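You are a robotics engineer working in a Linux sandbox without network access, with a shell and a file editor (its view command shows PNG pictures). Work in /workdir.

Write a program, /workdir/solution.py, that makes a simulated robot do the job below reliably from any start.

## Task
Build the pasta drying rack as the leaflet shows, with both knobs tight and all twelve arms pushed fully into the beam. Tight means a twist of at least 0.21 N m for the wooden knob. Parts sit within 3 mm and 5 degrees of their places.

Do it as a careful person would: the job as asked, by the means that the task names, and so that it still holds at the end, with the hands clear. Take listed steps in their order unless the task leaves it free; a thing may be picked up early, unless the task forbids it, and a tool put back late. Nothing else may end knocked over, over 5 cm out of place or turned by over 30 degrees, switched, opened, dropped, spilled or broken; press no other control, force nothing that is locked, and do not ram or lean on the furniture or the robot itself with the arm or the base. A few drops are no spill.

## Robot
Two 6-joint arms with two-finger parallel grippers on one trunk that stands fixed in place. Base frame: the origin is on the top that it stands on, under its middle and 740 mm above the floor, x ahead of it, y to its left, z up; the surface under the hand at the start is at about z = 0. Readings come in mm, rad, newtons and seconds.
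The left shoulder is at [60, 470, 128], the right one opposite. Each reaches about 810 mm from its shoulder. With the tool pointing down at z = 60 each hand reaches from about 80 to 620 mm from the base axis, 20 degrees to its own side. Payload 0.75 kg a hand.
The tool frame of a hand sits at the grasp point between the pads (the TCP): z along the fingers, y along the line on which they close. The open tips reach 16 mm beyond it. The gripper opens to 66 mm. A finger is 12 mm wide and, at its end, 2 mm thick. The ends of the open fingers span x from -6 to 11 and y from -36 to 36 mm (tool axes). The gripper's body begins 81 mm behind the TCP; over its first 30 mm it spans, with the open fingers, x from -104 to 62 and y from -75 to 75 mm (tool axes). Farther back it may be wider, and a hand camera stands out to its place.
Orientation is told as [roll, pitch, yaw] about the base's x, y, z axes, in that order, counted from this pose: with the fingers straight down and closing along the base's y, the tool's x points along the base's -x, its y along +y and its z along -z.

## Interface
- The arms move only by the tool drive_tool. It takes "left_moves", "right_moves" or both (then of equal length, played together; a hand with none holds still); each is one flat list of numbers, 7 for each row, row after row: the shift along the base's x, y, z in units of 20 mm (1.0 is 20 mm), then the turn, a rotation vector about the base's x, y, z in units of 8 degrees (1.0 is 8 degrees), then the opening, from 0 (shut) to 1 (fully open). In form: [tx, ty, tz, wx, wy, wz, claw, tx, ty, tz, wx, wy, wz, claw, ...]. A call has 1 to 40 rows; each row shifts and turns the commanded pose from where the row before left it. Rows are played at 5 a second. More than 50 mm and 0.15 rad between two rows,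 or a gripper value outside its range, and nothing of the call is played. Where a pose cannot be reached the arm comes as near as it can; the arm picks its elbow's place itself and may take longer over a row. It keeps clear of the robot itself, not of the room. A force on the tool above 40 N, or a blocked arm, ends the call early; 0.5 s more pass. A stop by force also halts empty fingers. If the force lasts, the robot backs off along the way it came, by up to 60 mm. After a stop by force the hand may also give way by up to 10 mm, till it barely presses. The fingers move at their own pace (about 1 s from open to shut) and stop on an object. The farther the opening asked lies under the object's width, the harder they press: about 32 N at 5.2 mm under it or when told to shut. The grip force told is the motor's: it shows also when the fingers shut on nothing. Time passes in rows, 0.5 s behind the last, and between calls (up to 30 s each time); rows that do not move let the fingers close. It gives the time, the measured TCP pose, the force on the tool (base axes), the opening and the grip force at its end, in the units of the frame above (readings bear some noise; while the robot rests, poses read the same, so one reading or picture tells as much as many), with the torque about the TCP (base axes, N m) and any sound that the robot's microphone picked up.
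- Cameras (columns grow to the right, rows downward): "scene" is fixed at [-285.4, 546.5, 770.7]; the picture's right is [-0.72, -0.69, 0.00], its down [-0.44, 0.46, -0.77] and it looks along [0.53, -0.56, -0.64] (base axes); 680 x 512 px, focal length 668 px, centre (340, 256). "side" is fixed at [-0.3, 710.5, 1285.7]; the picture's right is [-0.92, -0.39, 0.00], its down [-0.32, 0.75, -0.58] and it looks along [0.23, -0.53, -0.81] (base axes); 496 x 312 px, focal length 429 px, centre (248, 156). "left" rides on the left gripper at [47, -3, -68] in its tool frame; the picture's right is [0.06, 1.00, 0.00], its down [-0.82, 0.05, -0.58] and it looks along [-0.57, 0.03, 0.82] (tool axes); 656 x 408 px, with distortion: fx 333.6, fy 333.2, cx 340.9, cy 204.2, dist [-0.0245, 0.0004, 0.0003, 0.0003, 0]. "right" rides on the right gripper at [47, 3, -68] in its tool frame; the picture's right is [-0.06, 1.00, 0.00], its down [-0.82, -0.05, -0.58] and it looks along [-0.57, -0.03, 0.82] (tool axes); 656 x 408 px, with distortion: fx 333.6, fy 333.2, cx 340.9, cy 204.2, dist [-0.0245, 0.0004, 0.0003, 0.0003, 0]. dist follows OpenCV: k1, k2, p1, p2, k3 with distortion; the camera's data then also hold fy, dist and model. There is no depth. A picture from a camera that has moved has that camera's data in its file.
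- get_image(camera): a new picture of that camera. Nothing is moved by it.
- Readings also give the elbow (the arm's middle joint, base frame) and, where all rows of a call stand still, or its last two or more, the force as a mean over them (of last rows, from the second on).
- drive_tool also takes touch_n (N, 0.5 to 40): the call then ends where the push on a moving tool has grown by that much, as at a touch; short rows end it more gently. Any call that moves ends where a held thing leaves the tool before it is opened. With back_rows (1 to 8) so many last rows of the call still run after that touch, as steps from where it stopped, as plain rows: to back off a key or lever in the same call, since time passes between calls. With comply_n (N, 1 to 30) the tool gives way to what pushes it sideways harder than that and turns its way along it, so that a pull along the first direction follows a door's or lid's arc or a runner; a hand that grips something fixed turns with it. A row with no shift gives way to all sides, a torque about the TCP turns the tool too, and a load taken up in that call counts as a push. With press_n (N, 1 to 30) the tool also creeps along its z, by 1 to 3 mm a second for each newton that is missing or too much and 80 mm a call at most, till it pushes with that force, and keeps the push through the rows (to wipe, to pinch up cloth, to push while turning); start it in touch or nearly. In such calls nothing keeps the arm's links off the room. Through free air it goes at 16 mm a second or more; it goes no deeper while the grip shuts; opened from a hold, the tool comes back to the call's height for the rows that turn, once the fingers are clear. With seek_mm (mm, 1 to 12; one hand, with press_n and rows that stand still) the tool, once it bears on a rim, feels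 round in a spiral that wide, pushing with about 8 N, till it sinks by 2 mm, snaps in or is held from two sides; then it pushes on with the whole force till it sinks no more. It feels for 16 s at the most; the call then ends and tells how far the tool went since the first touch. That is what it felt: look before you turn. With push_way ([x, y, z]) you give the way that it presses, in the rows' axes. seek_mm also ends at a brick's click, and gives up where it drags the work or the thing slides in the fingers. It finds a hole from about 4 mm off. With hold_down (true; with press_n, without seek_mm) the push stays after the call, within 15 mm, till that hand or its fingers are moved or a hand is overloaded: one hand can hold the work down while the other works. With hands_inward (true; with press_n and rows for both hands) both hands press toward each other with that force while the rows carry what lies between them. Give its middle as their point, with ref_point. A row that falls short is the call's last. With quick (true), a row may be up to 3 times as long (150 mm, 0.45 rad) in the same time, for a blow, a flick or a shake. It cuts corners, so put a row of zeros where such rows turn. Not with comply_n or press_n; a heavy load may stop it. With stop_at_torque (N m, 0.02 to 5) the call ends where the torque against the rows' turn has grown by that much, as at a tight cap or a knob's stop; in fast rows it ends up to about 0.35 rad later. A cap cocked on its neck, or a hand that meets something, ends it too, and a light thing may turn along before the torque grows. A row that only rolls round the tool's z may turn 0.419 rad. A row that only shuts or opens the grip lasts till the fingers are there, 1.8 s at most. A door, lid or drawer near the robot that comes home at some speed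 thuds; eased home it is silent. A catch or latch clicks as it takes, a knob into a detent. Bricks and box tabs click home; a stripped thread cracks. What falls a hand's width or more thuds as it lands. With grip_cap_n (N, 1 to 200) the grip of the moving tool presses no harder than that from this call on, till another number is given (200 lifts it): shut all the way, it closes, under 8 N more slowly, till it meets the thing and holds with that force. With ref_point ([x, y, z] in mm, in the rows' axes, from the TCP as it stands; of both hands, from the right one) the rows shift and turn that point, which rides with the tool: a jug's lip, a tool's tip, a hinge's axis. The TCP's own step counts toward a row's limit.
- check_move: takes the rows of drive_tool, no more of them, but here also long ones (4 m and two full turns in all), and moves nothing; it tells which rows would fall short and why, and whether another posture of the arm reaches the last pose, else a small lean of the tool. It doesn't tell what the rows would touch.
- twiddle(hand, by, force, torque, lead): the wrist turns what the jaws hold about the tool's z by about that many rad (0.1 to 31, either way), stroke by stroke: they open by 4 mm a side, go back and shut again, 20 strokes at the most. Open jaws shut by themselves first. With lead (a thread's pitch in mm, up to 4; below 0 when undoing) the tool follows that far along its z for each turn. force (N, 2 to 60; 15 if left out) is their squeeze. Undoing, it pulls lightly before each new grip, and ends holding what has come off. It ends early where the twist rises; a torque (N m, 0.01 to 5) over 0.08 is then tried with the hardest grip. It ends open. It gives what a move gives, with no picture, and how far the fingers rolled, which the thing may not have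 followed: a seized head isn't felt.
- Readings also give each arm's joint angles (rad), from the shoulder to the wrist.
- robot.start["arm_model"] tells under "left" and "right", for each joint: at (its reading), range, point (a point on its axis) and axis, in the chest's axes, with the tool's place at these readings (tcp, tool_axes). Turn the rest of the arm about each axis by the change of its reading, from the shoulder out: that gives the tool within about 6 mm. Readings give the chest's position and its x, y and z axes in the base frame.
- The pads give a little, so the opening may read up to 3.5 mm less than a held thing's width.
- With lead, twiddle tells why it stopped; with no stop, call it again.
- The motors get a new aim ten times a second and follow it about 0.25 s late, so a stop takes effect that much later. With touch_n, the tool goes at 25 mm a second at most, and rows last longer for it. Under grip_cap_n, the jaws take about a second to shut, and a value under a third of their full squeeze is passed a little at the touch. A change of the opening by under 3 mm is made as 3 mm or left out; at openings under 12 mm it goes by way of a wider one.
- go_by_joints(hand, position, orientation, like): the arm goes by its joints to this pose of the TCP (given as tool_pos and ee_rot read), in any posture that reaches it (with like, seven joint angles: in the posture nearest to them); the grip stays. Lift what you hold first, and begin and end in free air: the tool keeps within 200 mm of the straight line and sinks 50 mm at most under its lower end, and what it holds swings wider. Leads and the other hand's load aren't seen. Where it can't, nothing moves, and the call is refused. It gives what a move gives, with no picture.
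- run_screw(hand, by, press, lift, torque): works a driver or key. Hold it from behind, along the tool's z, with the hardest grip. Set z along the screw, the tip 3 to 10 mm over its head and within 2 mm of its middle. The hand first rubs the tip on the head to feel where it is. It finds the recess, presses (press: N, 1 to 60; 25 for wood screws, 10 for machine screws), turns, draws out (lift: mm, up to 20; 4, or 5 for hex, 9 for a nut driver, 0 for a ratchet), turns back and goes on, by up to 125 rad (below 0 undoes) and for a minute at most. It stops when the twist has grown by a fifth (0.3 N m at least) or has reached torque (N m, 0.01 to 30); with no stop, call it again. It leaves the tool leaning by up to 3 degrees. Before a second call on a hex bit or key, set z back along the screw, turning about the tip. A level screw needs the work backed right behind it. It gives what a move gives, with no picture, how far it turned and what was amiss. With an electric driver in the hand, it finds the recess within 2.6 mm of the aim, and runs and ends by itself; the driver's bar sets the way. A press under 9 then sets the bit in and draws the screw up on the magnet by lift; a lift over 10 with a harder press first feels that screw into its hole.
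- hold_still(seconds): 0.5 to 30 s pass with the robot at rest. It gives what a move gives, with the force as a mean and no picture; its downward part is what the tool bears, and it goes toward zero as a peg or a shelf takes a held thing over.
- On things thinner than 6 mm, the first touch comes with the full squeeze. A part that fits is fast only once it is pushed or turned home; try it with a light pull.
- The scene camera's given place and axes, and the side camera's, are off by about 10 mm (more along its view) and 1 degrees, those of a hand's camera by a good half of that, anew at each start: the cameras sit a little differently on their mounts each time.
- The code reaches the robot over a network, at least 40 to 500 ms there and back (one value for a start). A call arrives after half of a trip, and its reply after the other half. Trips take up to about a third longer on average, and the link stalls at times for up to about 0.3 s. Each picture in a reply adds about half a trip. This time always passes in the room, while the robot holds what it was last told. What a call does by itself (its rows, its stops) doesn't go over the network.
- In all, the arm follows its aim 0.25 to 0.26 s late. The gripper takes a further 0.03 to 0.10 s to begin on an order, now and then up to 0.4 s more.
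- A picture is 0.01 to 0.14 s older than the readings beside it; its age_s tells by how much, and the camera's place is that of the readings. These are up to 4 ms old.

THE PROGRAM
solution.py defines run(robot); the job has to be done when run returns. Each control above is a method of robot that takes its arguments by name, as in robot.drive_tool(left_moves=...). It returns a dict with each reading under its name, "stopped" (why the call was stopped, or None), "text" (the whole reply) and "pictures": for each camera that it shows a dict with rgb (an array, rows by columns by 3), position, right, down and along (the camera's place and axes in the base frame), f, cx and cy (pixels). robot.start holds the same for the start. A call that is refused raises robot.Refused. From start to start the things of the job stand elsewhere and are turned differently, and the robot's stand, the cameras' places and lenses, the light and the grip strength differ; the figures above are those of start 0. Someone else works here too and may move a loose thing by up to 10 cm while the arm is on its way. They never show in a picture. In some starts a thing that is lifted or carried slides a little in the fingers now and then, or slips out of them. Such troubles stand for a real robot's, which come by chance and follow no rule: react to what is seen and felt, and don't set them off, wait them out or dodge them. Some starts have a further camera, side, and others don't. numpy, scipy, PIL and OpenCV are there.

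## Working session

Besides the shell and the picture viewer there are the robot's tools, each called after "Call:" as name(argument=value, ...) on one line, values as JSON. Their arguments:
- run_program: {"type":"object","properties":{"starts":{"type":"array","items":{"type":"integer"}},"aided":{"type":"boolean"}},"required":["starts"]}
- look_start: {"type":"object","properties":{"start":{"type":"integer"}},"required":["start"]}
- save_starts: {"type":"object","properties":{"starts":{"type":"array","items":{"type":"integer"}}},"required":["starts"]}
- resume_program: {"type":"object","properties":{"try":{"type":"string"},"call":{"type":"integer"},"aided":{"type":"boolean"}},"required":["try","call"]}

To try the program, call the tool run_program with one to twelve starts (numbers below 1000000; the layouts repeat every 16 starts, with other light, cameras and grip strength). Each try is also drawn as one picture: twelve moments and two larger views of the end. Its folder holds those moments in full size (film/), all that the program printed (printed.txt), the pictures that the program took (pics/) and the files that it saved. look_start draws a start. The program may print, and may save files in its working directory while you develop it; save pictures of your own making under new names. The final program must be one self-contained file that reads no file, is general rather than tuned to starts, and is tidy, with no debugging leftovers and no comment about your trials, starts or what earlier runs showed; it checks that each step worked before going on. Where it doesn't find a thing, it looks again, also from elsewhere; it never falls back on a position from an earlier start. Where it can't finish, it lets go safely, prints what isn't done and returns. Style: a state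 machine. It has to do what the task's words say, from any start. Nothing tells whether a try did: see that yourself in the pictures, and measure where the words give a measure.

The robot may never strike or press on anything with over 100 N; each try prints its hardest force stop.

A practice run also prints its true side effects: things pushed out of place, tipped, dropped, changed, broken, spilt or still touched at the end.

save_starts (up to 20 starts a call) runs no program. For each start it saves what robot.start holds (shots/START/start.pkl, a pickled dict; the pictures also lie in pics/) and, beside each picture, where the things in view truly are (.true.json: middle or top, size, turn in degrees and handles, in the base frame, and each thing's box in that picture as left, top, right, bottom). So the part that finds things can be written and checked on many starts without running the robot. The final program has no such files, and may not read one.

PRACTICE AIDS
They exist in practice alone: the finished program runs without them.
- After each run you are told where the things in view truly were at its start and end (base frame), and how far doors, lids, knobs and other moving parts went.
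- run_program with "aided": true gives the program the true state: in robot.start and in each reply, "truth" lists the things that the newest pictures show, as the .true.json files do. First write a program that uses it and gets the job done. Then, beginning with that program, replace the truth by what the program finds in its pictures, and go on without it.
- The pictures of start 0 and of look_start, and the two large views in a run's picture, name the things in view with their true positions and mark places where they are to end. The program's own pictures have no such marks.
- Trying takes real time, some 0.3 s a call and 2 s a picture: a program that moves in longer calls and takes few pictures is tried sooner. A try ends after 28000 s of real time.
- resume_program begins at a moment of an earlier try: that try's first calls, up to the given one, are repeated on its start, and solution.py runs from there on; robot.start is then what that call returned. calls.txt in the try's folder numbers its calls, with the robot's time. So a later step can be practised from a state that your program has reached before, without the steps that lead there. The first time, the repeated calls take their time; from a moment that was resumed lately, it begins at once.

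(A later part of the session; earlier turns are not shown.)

```bash
cd /workdir && cat src/j_plan.py
```

```text
from i_motion import *  # dev
from itertools import product


# ---------------------------------------------------------------- choosing grasps and places

WIDTHS = {'foot': 30, 'post': 30, 'beam': 40, 'knob': 28, 'arm': 10}
SYMMETRIES = {'foot': [pose(rz(k * np.pi)) for k in range(2)],
              'post': [pose(rx(k * np.pi / 2)) for k in range(4)],
              'beam': [pose(rz(k * np.pi) @ rx(j * np.pi)) for k in range(2) for j in range(2)],
              'knob': [pose(rz(k * np.pi / 4)) for k in range(8)],
              'arm': [pose(rz(k * np.pi) @ rx(j * np.pi / 12)) for k in range(2) for j in range(24)]}
BACKS = {'foot': (0, 0, 15), 'post': (100, 0, 0), 'beam': (0, 0, 13)}   # where parts are pushed home
FINGERTIPS = np.array([3.5, 0, 16])
WORK_PLACE = pose(rz(6 * DEG), (235, -85, 15))   # with its base here, both hands reach all of the rack
BEAM_Z = 228.0
STANDOFF = 70.0   # mm from which a hand looks at what it is about to take


class Seat:
    """A part's place in the rack: pose T in the axes of its holder, entered along `way` for `depth` mm."""

    def __init__(self, kind, holder, T, way, depth):
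        self.kind, self.holder, self.T, self.way, self.depth = kind, holder, T, way, depth
        self.part, self.hand, self.grasp, self.tight, self.done = None, None, None, False, False
        self.troubles, self.mends, self.detours = [], 0, 0

    @property
    def rest(self):
        """How the part lies once it is let go. An arm droops by the play of its hole."""
        return self.T @ shift(-66) @ pose(ry(3.5 * DEG)) @ shift(66) if self.kind == 'arm' else self.T

    @property
    def face(self):
        """The middle of the face that enters, in the part's axes."""
        return shift(*ENTRIES[self.kind][0])


def seats():
    """The rack's seats in the order of the leaflet."""
    out = [Seat('foot', 'base', pose(rz(np.pi / 2), (x, 0, 0)), -EZ, 15) for x in (SLOT_X, -SLOT_X)]
    out += [Seat('post', 'base', pose(ry(-np.pi / 2), (x, 0, 115)), -EZ, TENON) for x in (POST_X, -POST_X)]
    out += [Seat('beam', 'base', shift(z=BEAM_Z), -EZ, STUD)]
    out += [Seat('knob', 'beam', shift(x, 0, 24), -EZ, STUD - 26) for x in (POST_X, -POST_X)]
    out += [Seat('arm', 'beam', pose(rz(side * np.pi / 2), (x, side * 77, 0)), -side * EY, 18)
            for side in (1, -1) for x in ARM_XS]
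    return out


def rack_at(T):
    """The shapes and poses of the rack's large parts, with its base at T."""
    return [(SHAPES['base'], T)] + [(SHAPES[seat.kind], T @ seat.T) for seat in seats() if seat.holder == 'base']


class Plan:
    """Which hand takes which part, with its tool where in the part's axes, and where the part is to go.

    Very near its stand or far from it, a hand may have to come with a cant, by which it rolls the part."""

    def __init__(self, hand, part, grasp, goal, cost, cant=0):
        self.hand, self.part, self.grasp, self.goal, self.cost = hand, part, grasp, goal, cost
        self.cant = pose(rx(cant * DEG))

    def __lt__(self, other):
        return self.cost < other.cost

    def __bool__(self):
        return bool(np.isfinite(self.cost))


NO_PLAN = Plan(None, None, np.eye(4), None, np.inf)


# The arms are far less exact than the fits are tight. So a part is tilted till one corner or edge of it dips into
# the seat with room to spare, led sideways against the seat's wall, and only then set straight.
# For each kind: the middle of the face that enters, the corner that leads, the ways round that this can be done, and
# the steps: where that corner is (mm, z out of the seat), how the part is tilted (degrees), how it is pushed (N).
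ENTRIES = {
    'foot': ((0, 0, 0), (15, 35, 0), (0, 180), [
        ((-4, 5, 17), (-5, 12, 0), (0, 0, 0)),
        ((-4, 5, 6), (-5, 12, 0), (0, 0, 0)),
        ((-4, -1.5, 6), (-5, 12, 0), (0, 0, 0)),
        ((-4, -1.5, -3.5), (0, 12, 0), (0, 0, 0)),
        ((2.5, -1, -3.5), (0, 12, 0), (0.2, 0, 0)),
        ((3, -1, -3.5), (-1, 0, 0), (0.2, 0, -0.5)),
        ((1.5, 0, -3.5), (0, 0, 2), (0, 0, -1)),
        ((1, 0, -3.5), (0, 0, -2), (0, 0, -1)),
        ((0.5, 0, -5), (0, 0, 0), (0, 0, -3))]),
    'post': ((-100 - TENON, 0, 0), (10, 10, 0), (0, 90, 180, 270), [
        ((-4, -4, 9), (-12, 12, 0), (0, 0, 0)),
        ((-4, -4, -4), (-12, 12, 0), (0, 0, 0)),
        ((2.5, 2.5, -4.5), (-12, 12, 0), (0.15, 0.15, -0.3)),
        ((3, 3, -4), (0, 0, 0), (0.15, 0.15, -0.3)),
        ((1.5, 1.5, -4), (0, 0, 3), (0, 0, -1)),
        ((1, 1, -4), (0, 0, -3), (0, 0, -1)),
        ((0, 0, -6), (0, 0, 0), (0, 0, -2))]),
    'beam': ((0, 0, -13), (4, 0, 0), (90, 270), [
        ((2.5, 0, 9), (0, 20, 0), (0, 0, 0)),
        ((2.5, 0, -1.5), (0, 20, 0), (0, 0, -1)),
        ((0.5, 2, -1.5), (0, 20, 0), (0, 0, -1)),
        ((-2.5, -2, -2), (0, 20, 0), (-0.2, 0, -1)),
        ((-6, 0, -2), (0, 20, 0), (-0.3, 0, -1)),
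        ((-6, 0, -3), (0, 0, 0), (-0.3, 0, -1)),
        ((-5, 0, -3.5), (0, 0, 2), (0, 0, -1)),
        ((-5, 0, -3.5), (0, 0, -2), (0, 0, -1)),
        ((0, 0, -6), (0, 0, 0), (0, 0, -2))]),
    'knob': ((0, 0, -11), (4, 0, 0), range(0, 360, 45), [
        ((2.5, 0, 9), (0, 15, 0), (0, 0, 0)),
        ((2.5, 0, -1), (0, 15, 0), (0, 0, -1)),
        ((0.5, 1.5, -1), (0, 15, 0), (0, 0, -1)),
        ((-2, -1.5, -1.5), (0, 15, 0), (-0.2, 0, -1)),
        ((-5, 0, -1.5), (0, 15, 0), (-0.2, 0, -1)),
        ((-5, 0, -2), (0, 0, 0), (-0.2, 0, -1)),
        ((0, 0, -4), (0, 0, 0), (0, 0, -2))]),
    'arm': ((-75, 0, 0), (5, 0, 0), (90,), [
        ((-3, 0, 9), (0, 15, 0), (0, 0, 0)),
        ((-3, 0, -3), (0, 15, 0), (0, 0, -1)),
        ((-1, 1.5, -4), (0, 15, 0), (0, 0, -1)),
        ((1, -1.5, -4), (0, 15, 0), (0.2, 0, -1)),
        ((2, 0, -4), (0, 15, 0), (0.2, 0, -1)),
        ((2, 0, -5), (0, 0, 0), (0.2, 0, -1)),
        ((0, 0, -8), (0, 0, 0), (0, 0, -2))])}


class Entry:
    """One way round of leading a held part into its seat."""

    def __init__(self, room, plan, seat, turn):
        self.hand, self.part, self.goal, self.seat, self.depth = plan.hand, plan.part, plan.goal, seat, seat.depth
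        self.holder, self.posts = room.all(seat.holder)[0], room.all('post')
        self.eyes, self.untouched = [self.hand], None
        face, corner, _, self.steps = ENTRIES[seat.kind]
        axes = frame(-seat.way, EY if seat.way[2] else -EZ) @ rz(turn * DEG)
        self.home = pose(axes, apply(seat.T, face)) @ shift(*corner)
        self.corner = inv(plan.goal) @ self.home

    @property
    def mouth(self):
        """Where the leading corner enters the seat. The beam has to meet the studs, however the posts lean."""
        T = self.holder.world
        if self.part.kind == 'beam':
            near, far = sorted((apply(post.T, (100 + STUD, 0, 0)) for post in self.posts), key=lambda tip: tip[0])
            T = T @ pose(rz((far - near)[1] / (2 * POST_X)), (far + near) * [0.5, 0.5, 0])
        return T @ self.home @ shift(z=self.depth)

    @property
    def yielded(self):
        """How far the seat has given way since the part first touched it."""
        return max(-between(self.untouched, self.mouth)[2], 0)

    @property
    def point(self):
        """The leading corner in the tool's axes."""
        return (self.part.T @ self.corner)[:3, 3]

    @property
    def hover(self):
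        """The tool's pose before the entry. An arm is held high, or the fingers would hide the beam."""
        return self.tool((-25, 0, 20) if self.part.kind == 'arm' else (0, 0, 30), self.steps[0][1])

    def tool(self, place, tilt=(0, 0, 0)):
        return self.mouth @ pose(rmat(np.multiply(tilt, DEG)), place) @ inv(self.part.T @ self.corner)

    def push(self, force):
        return self.mouth[:3, :3] @ force

    def offset(self):
        """Where the leading corner is, from the mouth of the seat."""
        return between(self.mouth, self.part.world @ self.corner)

    def sunk(self):
        """How deep the part is in its seat. For the beam, the stud counts that is less far in."""
        offset = self.offset()
        return -offset[2] - (POST_X * abs(offset[3]) if self.part.kind == 'beam' else 0)


def jaws(width):
    """How wide the fingers stand before they close on something of this width."""
    return min(width + 18, 2.2 * width)


def grasp_at(x, z, lean, pad):
    """The tool pose from above that leans along x and has the spot `pad` mm along its fingers at (x, 0, z)."""
    return pose(ry(np.pi - lean * DEG), (x, 0, z)) @ shift(-3, 0, -pad)


def grasps(kind, T, makeshift=False):
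    """The ways to take a part that lies at T: tool poses in the part's axes, and what speaks against each.

    Makeshift ones, with the very tips and also off its middle, only serve to lay it elsewhere."""
    ways = []
    if kind == 'knob':
        for turn, lean in product(range(0, 180, 30), (0, -25, 25, -45, 45)):
            ways.append((pose(rz(turn * DEG)) @ grasp_at(0, 1, lean, 10) @ shift(3), abs(lean) / 30))
    elif kind == 'arm':
        pads = (13,) if makeshift or T[2, 3] < 13 else (9, 12)
        for x, lean, pad in product((20, 8, -4) + (55, 62) * makeshift, (35, 28, 20) + (50, 10, 0, -20) * makeshift, pads):
            cost = abs(lean - 35) / 30 + min(abs(x - 20), 24) / 15 + (pad - 9) / 6
            ways.append((grasp_at(x, max(5 + (lean > 35) / 2 - T[2, 3], 0), lean, pad), cost))
    else:
        height, pad = {'foot': (10, 12), 'post': (0, 8), 'beam': (0, 9)}[kind]
        for face, off, lean in product(range(4), (0,) + (-25, 25, -55, 55) * makeshift, range(-50, 51, 10)):
            if kind != 'foot' or face == 0 or abs(off) > 50:   # clear of a foot's notch
                tool = pose(rx(face * np.pi / 2)) @ grasp_at(off, height * (face == 0), lean, 13 if makeshift else pad)
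                ways.append((tool, (lean / 40) ** 2 + abs(off) / 20))
    tools, costs = map(np.array, zip(*ways))
    return np.concatenate([tools, pose(rz(np.pi)) @ tools]), np.tile(costs, 2)


class Planner:
    """Weighs what the hands can reach. An arm that is idle is taken to make way."""

    def __init__(self, room):
        self.room = room

    def rack_is_handy(self):
        trip = between(self.room.base.world, WORK_PLACE)
        return norm(trip * [1, 1, 0, 0, 0, 110]) < 16

    def holder(self, seat):
        """The pose that a seat's holder has, or will have when the seat's turn comes."""
        part = self.room.all(seat.holder)[0]
        if seat.holder == 'beam' and part.seat is None:
            return WORK_PLACE @ shift(z=BEAM_Z)
        return WORK_PLACE if seat.kind == 'beam' and not self.rack_is_handy() else part.world

    def strain(self, hand, tools, aways, solids, gap):
        """The cost of working at each tool pose and of coming from the pose beside it; infinite where that can't be."""
        q, away = hand.posture(tools), hand.posture(aways)
        free = np.minimum(leeway(q), leeway(away))
        reach = 2 * np.maximum(1.15 - q[:, 2], 0) + np.maximum(10 - stand_off(q), 0) / 4
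        cost = np.where((free > 0) & (np.abs(q - away).max(1) < 0.9), 0.04 / (np.abs(free) + 0.05) + reach, np.inf)
        for T in self.room.shunned:
            cost += 2.5 * np.exp(-(((tools - T) * [3.5, 3.5, 3.5, 0.04]) ** 2).sum((1, 2)))
        able = np.isfinite(cost)
        if able.any():
            centres, radii = hand.balls(q[able], gap)
            room = np.minimum(solids.distance(centres, radii), solids.distance(*hand.balls(away[able], gap)) - 4)
            room[(centres[..., 2] - radii).min(1) < 0] = -1
            cost[able] += np.where(room > 0, 6 / (np.abs(room) + 3), np.inf)
        return cost

    def taking(self, hand, part, tools, to_come=()):
        """The cost of taking a part with the tool at each of these poses, once the shapes to come are there too."""
        solids, stack = self.room.obstacles([part], table=False).shapes(to_come), tools.reshape(-1, 4, 4)
        cost = np.full(len(stack), np.inf)
        able = stack[:, 2, 2] < -0.55
        cost[able] = self.strain(hand, stack[able], stack[able] @ shift(z=-STANDOFF), solids, jaws(WIDTHS[part.kind]))
        return cost.reshape(tools.shape[:-2])

    def canting(self, hand, part, choices, makeshift=False):
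        """For each grasp, the least cost of taking the part where it lies, and the cant that this needs."""
        most = {'arm': 45, 'knob': 0}.get(part.kind, 15 * makeshift)
        cants = np.arange(-most, most + 1, 7.5 if part.kind == 'arm' else 15)
        tools = np.array([part.world @ pose(rx(cant * DEG)) @ choices for cant in cants])
        cost = self.taking(hand, part, tools) + 2.5 * (cants[:, None] / max(most, 1)) ** 2
        return cost.min(0), cants[cost.argmin(0)]

    def fitting(self, hand, part, seat, choices):
        """For each grasp, the cost of bringing the part to the seat, and which way round it then sits."""
        holder, turns = self.holder(seat), np.array(SYMMETRIES[part.kind])
        tools = ((holder @ seat.T @ turns)[None] @ choices[:, None]).reshape(-1, 4, 4)
        aways = shift(*(holder[:3, :3] @ seat.way * -(seat.depth + (8 if part.kind == 'knob' else 30)))) @ tools
        down = -tools[:, 2, 2]
        if part.kind == 'post':
            cost = np.where(down > -0.05, 3 * np.abs(down - 0.45) + 0.8 * (tools[:, 2, 0] < 0), np.inf)
        elif part.kind == 'knob':
            cost = np.where(down > 0.995, (hand.posture(tools)[:, 5] + 3) / 3, np.inf)   # a long first stroke catches the thread
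        elif part.kind == 'arm':
            forward = tools[:, :3, 2] @ (holder[:3, :3] @ seat.way)
            cost = np.where((forward > 0) & (down > 0.45), 2 * tools[:, 2, 1] ** 2, np.inf)
        else:
            cost = np.where(down > 0.5, 0.0, np.inf)
        able = np.isfinite(cost)
        if able.any():
            solids = self.room.obstacles([part, self.room.all(seat.holder)[0]], table=False)
            cost[able] += self.strain(hand, tools[able], aways[able], solids, WIDTHS[part.kind] + 8)
        cost = cost.reshape(len(choices), -1)
        return cost.min(1), seat.T @ turns[cost.argmin(1)]

    def direct(self, part, seat):
        """The best plan that takes a part to its seat with one hand, if there is any."""
        choices, own = grasps(part.kind, part.world)
        best = NO_PLAN
        for hand in self.room.hands:
            cost, cants = self.canting(hand, part, choices)
            able = np.nonzero(np.isfinite(cost))[0]
            if len(able):
                more, goals = self.fitting(hand, part, seat, choices[able])
                total = (own + cost)[able] + more
                k = total.argmin()
                best = min(best, Plan(hand, part, choices[able[k]], goals[k], total[k], cants[able[k]]))
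        return best

    def entries(self, plan, seat):
        """The ways round in which the hand can lead its load into the seat, the easiest first."""
        holder = self.room.all(seat.holder)[0]
        solids, ranked = self.room.obstacles([plan.part, holder], table=False), []
        for turn in ENTRIES[seat.kind][2]:
            entry = Entry(self.room, plan, seat, turn)
            tools = np.array([entry.tool(*entry.steps[0][:2]), entry.tool((0, 0, 3))])
            ranked.append((self.strain(plan.hand, tools, np.array([entry.hover] * 2), solids, plan.hand.gap).sum(), turn, entry))
        return [entry for cost, _, entry in sorted(ranked) if np.isfinite(cost)]

    def poking(self, seat):
        """The best plan that pushes a part down in its seat with the fingertips."""
        T = self.holder(seat) @ seat.T
        tools = np.array([pose(rz(heading(self.room.base.world) + k * np.pi / 2) @ ry(np.pi + lean * DEG), apply(T, BACKS[seat.kind]))
                          @ shift(*-FINGERTIPS) for lean in (0, 15, -15, 30, -30) for k in range(4)])
        solids, plans = self.room.obstacles([seat.part, self.room.all(seat.holder)[0]], table=False), []
        for hand in self.room.hands:
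            cost = (self.strain(hand, tools, shift(z=60) @ tools, solids, 14) + 0.03 * np.arange(len(tools))
                    + travel(hand.posture(tools), hand.q) / 400)
            plans.append(Plan(hand, seat.part, inv(T) @ tools[cost.argmin()], seat.T, cost.min()))
        return min(plans)

    def dragging(self, goal):
        """The best plan that slides the rack, held low by a post, to a pose of its base."""
        base, plans = self.room.base, []
        for post in self.room.all('post'):
            choices = np.array([inv(post.T) @ shift(post.T[0, 3], 0, 48) @ pose(frame(rz(turn) @ ry(slope * DEG)[:, 0], -rz(turn)[:, 1]))
                                @ shift(-3, 0, -4) for turn in np.arange(4) * np.pi / 2 for slope in (15, 25, 35)])
            solids = self.room.obstacles([post], table=False)
            for hand in self.room.hands:
                tools = [T @ post.T @ choices for T in (base.world, goal)]
                cost = (self.strain(hand, tools[0], tools[0] @ shift(z=-STANDOFF), solids, 48)
                        + self.strain(hand, tools[1], tools[1] @ shift(z=-STANDOFF), self.room.fixtures(), OPEN)
                        + travel(*map(hand.posture, tools)) / 200)
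                plans.append(Plan(hand, post, choices[cost.argmin()], goal, cost.min()))
        return min(plans)

    def course(self, kind):
        """The poses that the rack's base has from now till parts of this kind are fitted."""
        T = self.room.base.world
        if kind in ('foot', 'post') or self.rack_is_handy():
            return [T]
        return [T @ step(t * between(T, WORK_PLACE)) for t in np.linspace(0, 1, 5)]

    def rests(self, part):
        """How a part may be laid down. One that lies on the wrong side is stood on end, to be taken from another."""
        up = part.world[2, :3]
        if part.kind in ('foot', 'beam') and max(abs(up[0]), up[2]) < 0.7:
            return [pose(ry(side * np.pi / 2), (0, 0, SIZES[part.kind][0] / 2)) for side in (1, -1)]
        return [RESTS[part.kind][part.kind == 'arm']]

    def spots(self, part, rest):
        """Poses at which a part could be laid down, and how cramped or remote each is."""
        solids = self.room.obstacles([part], table=False)
        for where in self.course(part.kind):
            solids.shapes(rack_at(where))
        for where, low, high in self.room.trays:
            solids.box((-45, low, -19), (45, high, 0), where)
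        grid = np.mgrid[60:500:20, -440:300:20, 0:360:360 if part.kind == 'knob' else 30].reshape(3, -1).T
        spots = np.array([pose(rz(turn * DEG), (x, y, 0)) @ rest for x, y, turn in grid])
        balls = part.shape.balls()
        centres = balls[:, :3] @ np.swapaxes(spots[:, :3, :3], 1, 2) + spots[:, None, :3, 3]
        room = np.minimum(solids.distance(centres, balls[:, 3]), centres[..., 0].min(1) - 10)
        cost = 30 / np.maximum(room, 1) + norm(grid[:, :2] - (220, -60), axis=1) / 600
        return spots[room > 14], cost[room > 14]

    def aside(self, part, rest, seat):
        """The best plan that lays a part down out of the rack's way, from where it can be brought to the seat."""
        spots, cramp = self.spots(part, rest)
        if not len(spots):
            return NO_PLAN
        pick = np.argsort(cramp + np.random.default_rng(0).uniform(0, 1, len(spots)))[:400]
        spots, cramp, onward = spots[pick], cramp[pick], np.inf
        choices, own = grasps(part.kind, rest)
        own[(rest @ choices)[:, 2, 2] > -0.55] = np.inf
        for hand in self.room.hands:
            cost = own + self.fitting(hand, part, seat, choices)[0]
            able = np.argsort(cost)[:12]
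            both = cost[able] + self.taking(hand, part, spots[:, None] @ choices[able], rack_at(self.course(part.kind)[-1]))
            onward = np.minimum(onward, both.min(1))
        choices, own = grasps(part.kind, part.world, makeshift=True)
        best = NO_PLAN
        for hand in self.room.hands:
            cost, cants = self.canting(hand, part, choices, makeshift=True)
            pairs = own + cost + (cramp + onward)[:, None]
            if pairs.min() < best.cost:
                pairs[leeway(hand.posture(spots[:, None] @ choices)) < 0] = np.inf
                where, how = np.unravel_index(np.argsort(pairs, axis=None)[:2500], pairs.shape)
                total = pairs[where, how] + self.taking(hand, part, spots[where] @ choices[how])
                k = total.argmin()
                best = min(best, Plan(hand, part, choices[how[k]], spots[where[k]], total[k], cants[how[k]]))
        return best
```

```bash
cd /workdir && cat src/k_skills.py
```

```text
from j_plan import *  # dev


# ---------------------------------------------------------------- taking, laying down and fitting parts

PLAY = {'foot': spread(0.25, 0.2), 'post': spread(0.2, 0.6), 'beam': spread((2, 2, 0.3), 0.6), 'knob': spread(0.5, 1),
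        'arm': spread(0.3, (0.3, 0.4, 1.8))}   # of a part in its seat, at the face that has entered
SWAY = about(shift(z=-BEAM_Z), spread((0.4, 0.3, 0.6), (0.9, 0.15, 0.6)))   # of the beam, from one touch to the next
TIGHT = 0.21    # N m
STROKE = 2.7    # rad that the wrist turns to either side
FREE_RUN = 37   # rad that a knob surely turns before it meets the beam


class Skills(Body):
    """What the hands can do with a part."""

    misses = 0   # how often in a row a part was not where the fingers sought it

    def rest(self, hand):
        if travel(hand.q, hand.home) > 80:
            self.go(hand, hand.home)

    def look(self, hand, doubted=None):
        """Takes in all that the hand's camera shows. A held part may have slid, and the doubted one may have moved.

        Gives for each part whether it is there, or None where the picture can't tell."""
        room, sight = self.room, self.photograph(hand.name)
        loads = [each.load for each in room.hands if each.load is not None]
        root = room.base if doubted is not None and doubted.seat else doubted
        near = [part for part in room.parts if part not in loads + [doubted] and norm(part.place - hand.camera.place) < 330]
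        riding = [part for part in near if root is room.base and (part is root or part.parent is not None)]
        found = sight.follow_all([part for part in near if part not in riding])
        if doubted is not None:
            found[doubted] = sight.follow(doubted, (root, flat(root.world, 5, 3) + propped(root.world) * (root.kind not in ('knob', 'base'))))
        found.update(sight.follow_all(riding))
        for load in loads:
            found[load] = sight.follow(load, (load, turned(spread((5, 0.2, 3), (0.3, 5, 0.3)), load.T[:3, :3])))
        return found

    def confirm(self, hand, part):
        """Makes sure of a part before the fingers. Less proof will do for one that was just looked for anew."""
        needed = np.multiply((0.78, 0.4) if part.kind in ('arm', 'knob') else (0.66, 0.22), 0.85 ** self.misses)
        if not (self.look(hand, part)[part] and part.fit.proven(*needed)):
            self.lose(part, f'the {part.kind} is not where it was')

    def lose(self, part, why):
        self.misses += 1
        if part.seat is None:
            self.room.forget(part)
        raise Trouble(why)

    def clasp(self, hand, part, grasp):
        """Closes the fingers on a part."""
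        near = grasp @ shift(z=-30)
        self.room.shunned.append(part.world @ grasp)
        hand.opening, hand.width = OPEN, 26 if part.kind == 'beam' and abs(grasp[2, 1]) > 0.7 else WIDTHS[part.kind]
        self.go(hand, hand.posture(part.world @ grasp @ shift(z=-STANDOFF)))
        self.confirm(hand, part)
        hand.opening = jaws(hand.width)
        self.glide(hand, part.world @ near)
        self.settle(hand, part.world @ near, 3.0)
        self.confirm(hand, part)
        self.glide(hand, part.world @ grasp @ shift(z=-2), 0.25)
        self.confirm(hand, part)
        if self.settle(hand, part.world @ grasp, 1.5) > 4:
            self.lose(part, f'something keeps the fingers from the {part.kind}')
        self.squeeze(hand, part)
        self.room.shunned.pop()
        self.misses = 0

    def holds(self, hand):
        return -5 < hand.gap - hand.width < 3

    def squeeze(self, hand, part):
        self.grip(hand, 0)
        if not self.holds(hand):
            raise Trouble(f'the fingers did not close on the {part.kind}')

    def draw_back(self, hand):
        """Takes the fingers off whatever they are near."""
        if self.room.obstacles(fixtures=False).distance(*hand.balls(hand.q[None], hand.gap)) < 12:
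            self.grip(hand, min(hand.gap + 14, OPEN) if hand.opening == 0 else hand.opening)
            self.glide(hand, hand.tool.world @ shift(z=-45), 0.25)

    def hold(self, plan):
        """Closes the fingers on a part, which then rides with them."""
        hand, part = plan.hand, plan.part
        self.clasp(hand, part, plan.cant @ plan.grasp)
        hand.origin = part.world @ plan.cant
        T = inv(plan.grasp @ step(between(hand.origin @ plan.grasp, hand.tool.world) * [1, 0, 1, 0, 1, 0]))
        self.belief.reset(part, T, turned(spread((1, 0.3, 1), (0.5, 1, 0.5)), T[:3, :3]), hand.tool)
        hand.load = part

    def take(self, plan):
        self.rest(self.room.other(plan.hand))
        self.hold(plan)
        self.glide(plan.hand, shift(z=60) @ plan.hand.tool.world)

    def drag(self, plan):
        """Slides the rack over the table by one of its posts, till its base is at the plan's goal."""
        hand, post, base = plan.hand, plan.part, self.room.base
        self.clasp(hand, post, plan.grasp)
        held = inv(base.world) @ hand.tool.world
        for _ in range(30):
            miss = between(base.world, plan.goal) * [1, 1, 0, 0, 0, 1]
            length = np.hypot(norm(miss[:2]), 110 * miss[5])
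            note('  drag', six(miss), six(between(base.world @ held, hand.tool.world)))  # dev
            if length < 7:
                break
            hand.course = hand.q
            self.press(hand, base.world @ step(miss * min(1, 20 / length)) @ held, 3 * base.world[:3, :3] @ miss[:3] / length,
                       speed=0.25)
            moved = between(base.world @ shift(*held[:3, 3]), hand.tool.world @ pose(held[:3, :3].T)) * [1, 1, 0, 0, 0, 1]
            base.T = base.T @ shift(*held[:3, 3]) @ step(moved) @ shift(*-held[:3, 3])
            self.belief.loosen(base, flat(base.T, 2, 2))
            self.look(hand, base)
        self.ease(hand)
        self.grip(hand, OPEN)
        self.glide(hand, hand.tool.world @ shift(z=-STANDOFF))
        self.belief.loosen(base, flat(base.T, 2, 2))
        self.look(hand, base)

    def lay_down(self, hand, spot):
        part = hand.load
        self.go(hand, hand.posture(shift(z=55) @ spot @ inv(part.T)))
        self.look(hand)
        self.glide(hand, shift(z=10) @ spot @ inv(part.T))
        self.settle(hand, shift(z=1) @ spot @ inv(part.T), 2.0, tries=3)
        self.grip(hand, jaws(hand.width))
        off = between(shift(*spot[:3, 3]), part.world @ pose(spot[:3, :3].T)) * [1, 1, 0, 0, 0, 1]
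        T = shift(*spot[:3, 3]) @ step(off) @ pose(spot[:3, :3])
        self.belief.reset(part, T, flat(T, 2, 1.5) + FIT_NOISE)
        hand.load = None
        self.glide(hand, hand.tool.world @ shift(z=-STANDOFF))
        self.look(hand, part)

    def unsettle(self):
        """The rack has been touched: it may have slid a little, and what stands on its base may have swayed."""
        base = self.room.base
        self.belief.loosen(base, flat(base.T, 0.7, 0.3))
        wobbly = [post for post in self.room.all('post') if post.parent is base]
        for post in wobbly:
            self.belief.loosen(post, about(shift(-100), spread(0.05, 0.5)))
        for beam in self.room.all('beam'):
            if beam.parent is base:
                self.belief.loosen(beam, spread((1.5, 1.5, 0.1), (0.3, 0.1, 0.8)) if wobbly else SWAY)
                self.belief.tether(beam, beam.seat.T, 15 * SWAY + spread(4, 1))
            for arm in self.room.all('arm'):
                if arm.parent is beam:
                    self.belief.loosen(arm, about(shift(-66), spread((0.2, 0.01, 0.01), (0.01, 0.05, 0.7))))

    def clamp(self):
        """With both knobs tight, the posts and the beam sway as one."""
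        beam, = self.room.all('beam')
        for post in self.room.all('post'):
            self.belief.reset(post, inv(beam.seat.T) @ post.seat.T, about(shift(100), spread((0.1, 0.4, 0.4), (1.5, 0.2, 0.2))), beam)

    def watch(self, entry):
        """Makes sure that the load is still held and that the rack is where it was."""
        views = [self.look(hand, entry.holder) for hand in entry.eyes[::-1]]
        note('  seen', six(entry.offset()))  # dev
        for part in (entry.part, entry.holder):
            seen = [view.get(part) for view in views]
            if False in seen and True not in seen:
                raise Trouble(f'the {part.kind} is not where it should be')
        if not self.holds(entry.hand):
            raise Trouble(f'the {entry.part.kind} has slipped from the fingers')

    def bear(self, entry, place, tilt=(0, 0, 0), force=(0, 0, 0), speed=0.12):
        self.press(entry.hand, entry.tool(place, tilt), entry.push(force), entry.point, speed)
        note('  bear', np.round(place, 1), tilt, force, six(entry.offset()))  # dev

    def face_sidelong(self, hand, point, distance, swerve=0.0, **options):
        way = rz(swerve) @ unit((point - hand.stand.place) * [1, 1, 0]) - 0.5 * EZ
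        hand.opening = OPEN
        return self.face(hand, point, distance, way=way, **options)

    def call_helper(self, entry):
        """Brings the other hand to where it sees a seat from the side."""
        hand, helper = entry.hand, self.room.other(entry.hand)
        postures = [hand.posture(entry.tool(*each[:2])) for each in entry.steps]
        point, distance = (entry.mouth[:3, 3] + 20 * EZ, 230) if entry.part.kind == 'arm' else (entry.mouth[:3, 3], 160)
        if self.face_sidelong(helper, point, distance, beside=postures):
            entry.eyes.append(helper)
        self.watch(entry)

    def enter(self, entry):
        """Leads the held part into the mouth of its seat. Backs out and gives False if it doesn't go in."""
        hand, (place, tilt, _) = entry.hand, entry.steps[0]
        self.glide(hand, entry.tool(place, tilt), 0.3)
        self.watch(entry)
        self.settle(hand, entry.tool(place, tilt), 1.5, entry.point, tries=2)
        entry.untouched = entry.mouth
        for each in entry.steps[1:]:
            self.bear(entry, *each)
            if abs(each[1][1]) < 1 and entry.offset()[2] < -4.5:
                break
        self.unsettle()
        self.watch(entry)
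        offset = entry.offset()
        note('ENTER', entry.part.kind, six(offset))  # dev
        slide = {'arm': self.slide_in, 'post': self.slide_home, 'beam': self.slide_home}.get(entry.part.kind)
        entered = entry.sunk() > 1.5 and norm(offset[:2]) < 9 and norm(offset[3:5]) < (7 if slide else 4) * DEG
        if entered and (slide is None or slide(entry)):
            return True
        self.bear(entry, (*entry.offset()[:2], place[2] + 3 + entry.yielded), speed=0.12)
        self.unsettle()
        self.watch(entry)
        return False

    def slide_home(self, entry):
        """Pushes the held part on into its seat, harder where it sticks. Gives whether it is deep enough to be let go."""
        force, offset = 1.0, entry.offset()
        keep = 0.4 if entry.part.kind == 'beam' else 1   # the beam has made the posts lean
        while force <= 5:
            self.bear(entry, (*keep * offset[:2], max(offset[2] - 4, -entry.depth - 1)), force=(0, 0, -force), speed=0.15)
            before, offset = offset, entry.offset()
            if offset[2] < -entry.depth - 4 or norm(keep * offset[:2]) > 5:
                break
            if before[2] - offset[2] < 1.5:
                force += 4
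        self.unsettle()
        self.watch(entry)
        note('SHORT', entry.offset()[2] + entry.depth)  # dev
        return entry.sunk() > (14 if entry.part.kind == 'post' else 5)

    def slide_in(self, entry):
        """Slides a held arm on to the bottom of its hole, and gives whether it is deep enough to be let go.

        Where it binds the rack tips away. Then it is jiggled, and held low so that it draws the rack back."""
        depth, bound = entry.sunk(), False
        for _ in range(10):
            tipped = max(entry.yielded - 3, 0)
            x, z = min(0.6 * tipped, 4), tipped - np.clip(entry.depth + 2, depth + 2, depth + 5)
            way = [(x - 1.5, 0, z), (x, 1.5, z), (x + 1.5, 0, z), (x, -1.5, z)] * int(bound) + [(x, 0, z)]
            self.move(entry.hand, [entry.hand.posture(entry.tool(place)) for place in way], 0.12, entry.push(-EZ), entry.point)
            self.unsettle()
            self.watch(entry)
            gain, depth = entry.sunk() - depth, entry.sunk()
            note('  slide', bound, 'yielded %.1f depth %.1f' % (-between(entry.untouched, entry.mouth)[2], depth))  # dev
            if not 1 < depth < entry.depth + 8:
                return False
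            if gain < 1 and depth > entry.depth - (4 if bound else 2):
                break
            bound = gain < 2.5
        return depth > entry.depth / 2

    def screw(self, hand, seat, free):
        """Turns a gripped knob down its stud, stroke by stroke, till it is tight. It runs free for `free` rad."""
        borne = []
        for _ in range(14):
            self.ease(hand, force=-3 * EZ)
            quick = min(free, STROKE - hand.q[5])
            if quick > 0:
                self.roll(hand, quick)
                free -= quick
            borne.append(self.tighten(hand))
            note('TWIST', np.array(borne))  # dev
            if max(borne) > TIGHT * (1.3 if np.sum(np.array(borne) > 0.8 * TIGHT) < 3 else 1.03):
                seat.tight = True
                return
            self.ease(hand, force=-EZ)
            self.grip(hand, WIDTHS['knob'] + 16)
            self.belief.reset(seat.part, seat.T @ shift(z=free / 5), spread((0.7, 0.7, 3), 1), self.room.all('beam')[0])
            hand.load = None
            self.roll(hand, -STROKE - hand.q[5])
            self.regrip(hand, seat)
        raise Trouble('the knob does not get tight')

    def regrip(self, hand, seat):
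        beam, = self.room.all('beam')
        self.unsettle()
        self.look(hand, beam)
        self.settle(hand, pose(frame(-EZ, hand.tool.world[:3, 1]), apply(beam.world @ seat.T, 9 * EZ)), 1.2, tries=3)
        self.squeeze(hand, seat.part)

    def screw_on(self, hand, seat):
        """Takes up a knob that is only part way down its stud, and tightens it."""
        posture = hand.posture(pose(ry(np.pi), seat.part.place + 36 * EZ))
        posture[5], hand.width, hand.opening = -STROKE, WIDTHS['knob'], WIDTHS['knob'] + 16
        self.go(hand, posture)
        self.regrip(hand, seat)
        self.screw(hand, seat, 0)
        self.let_go(hand, seat)

    def tighten(self, hand):
        """Ends a stroke in small steps, till the knob is well tight or the fingers slip. Gives the greatest twist."""
        most, twist, tries = 0.0, 0.0, 14
        while hand.q[5] < STROKE - 0.1 and most < 1.35 * TIGHT and twist > most - 0.12 and tries:
            snug = twist > 0.55 * TIGHT
            self.roll(hand, 0.035 if snug else 0.22, 0.02 if snug else 0.12)
            twist, tries = hand.twist, tries - snug
            most = max(most, twist)
            note('  twist %.2f %.2f' % (hand.twist, hand.torque[2]))  # dev
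        return most

    def let_go(self, hand, seat):
        """Leaves a part to its holder and draws the hand back."""
        self.ease(hand)
        self.grip(hand, WIDTHS[seat.kind] + 14)
        self.expect(seat)
        hand.load = None
        self.glide(hand, hand.tool.world @ shift(z=-24 if seat.kind == 'knob' else -40))

    def expect(self, seat, short=0.0, doubt=0.0):
        """Takes a part to be about so many mm short of the bottom of its seat."""
        way = np.concatenate([seat.T[:3, :3].T @ seat.way, np.zeros(3)])
        covariance = PLAY[seat.kind] + doubt ** 2 * (np.outer(way, way) + spread(0.1, 0.05 if seat.kind == 'arm' else 0.4))
        self.belief.reset(seat.part, shift(*-short * seat.way) @ seat.rest, about(seat.face, covariance),
                          self.room.all(seat.holder)[0])

    def readings(self, seat):
        """By how many mm a part is short of its seat or askew in it, from each of a few views that show it."""
        part, holder, way = seat.part, self.room.all(seat.holder)[0], seat.T[:3, :3].T @ seat.way
        for turn, swerve in enumerate((0, 0.5, -0.5, 0.2)):
            self.expect(seat, turn // 2 * 0.4 * seat.depth, 4)
            if seat.kind == 'arm':
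                hand = seat.hand
                self.rest(self.room.other(hand))
                hand.opening = OPEN
                self.face(hand, apply(part.world, 20 * EX), 190, way=ry(swerve) @ -EZ, marks=apply(part.world, [85 * EX, -75 * EX]))
            else:
                hand = seat.hand if turn % 2 else self.room.other(seat.hand)
                if turn:
                    self.rest(self.room.other(hand))
                self.face_sidelong(hand, (part.world @ seat.face)[:3, 3] + 15 * EZ, 160, swerve)
            self.unsettle()
            seen = self.look(hand, holder).get(part)
            off = between(seat.rest @ seat.face, part.T @ seat.face)
            doubt = np.sqrt(way @ self.belief.predict(holder, part)[1][:3, :3] @ way)
            note('CHECK', part.kind, seen, six(off), 'short %.1f +- %.1f' % (-off[:3] @ way, doubt), seen and 'p%.2f e%.2f' % (part.fit.proof, min(part.fit.ends, default=9)))  # dev
            if seen and part.fit.proven(0.6):
                sure = doubt < 1.2 and (seat.kind != 'arm' or part.fit.proven(0.7, 0.5))
                yield max(-off[:3] @ way, 40 * norm(np.cross(way, off[3:]))) if sure else seat.depth

    def poke(self, plan, seat):
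        """Pushes a part down to the bottom of its seat."""
        hand, holder, clear = plan.hand, self.room.all(seat.holder)[0], 22 + STUD * (seat.kind == 'post')

        def tool(above):
            return shift(z=above) @ holder.world @ seat.T @ plan.grasp

        self.go(hand, hand.posture(tool(clear + 20)))
        self.look(hand, holder)
        self.grip(hand, 14)
        self.settle(hand, tool(clear), 1.5, tries=3)
        self.press(hand, tool(0), -12 * EZ, FINGERTIPS, 0.08)
        self.press(hand, tool(22), speed=0.2)
        self.glide(hand, tool(clear + 20))

    def slide_on(self, hand, seat):
        """Takes hold of an arm that is only part way in its hole, and slides it home."""
        plan = Plan(hand, seat.part, seat.grasp, seat.T, 0)
        self.hold(plan)
        entry = Entry(self.room, plan, seat, *ENTRIES['arm'][2])
        self.call_helper(entry)
        entry.untouched = entry.mouth
        self.slide_in(entry)
        self.let_go(hand, seat)
```

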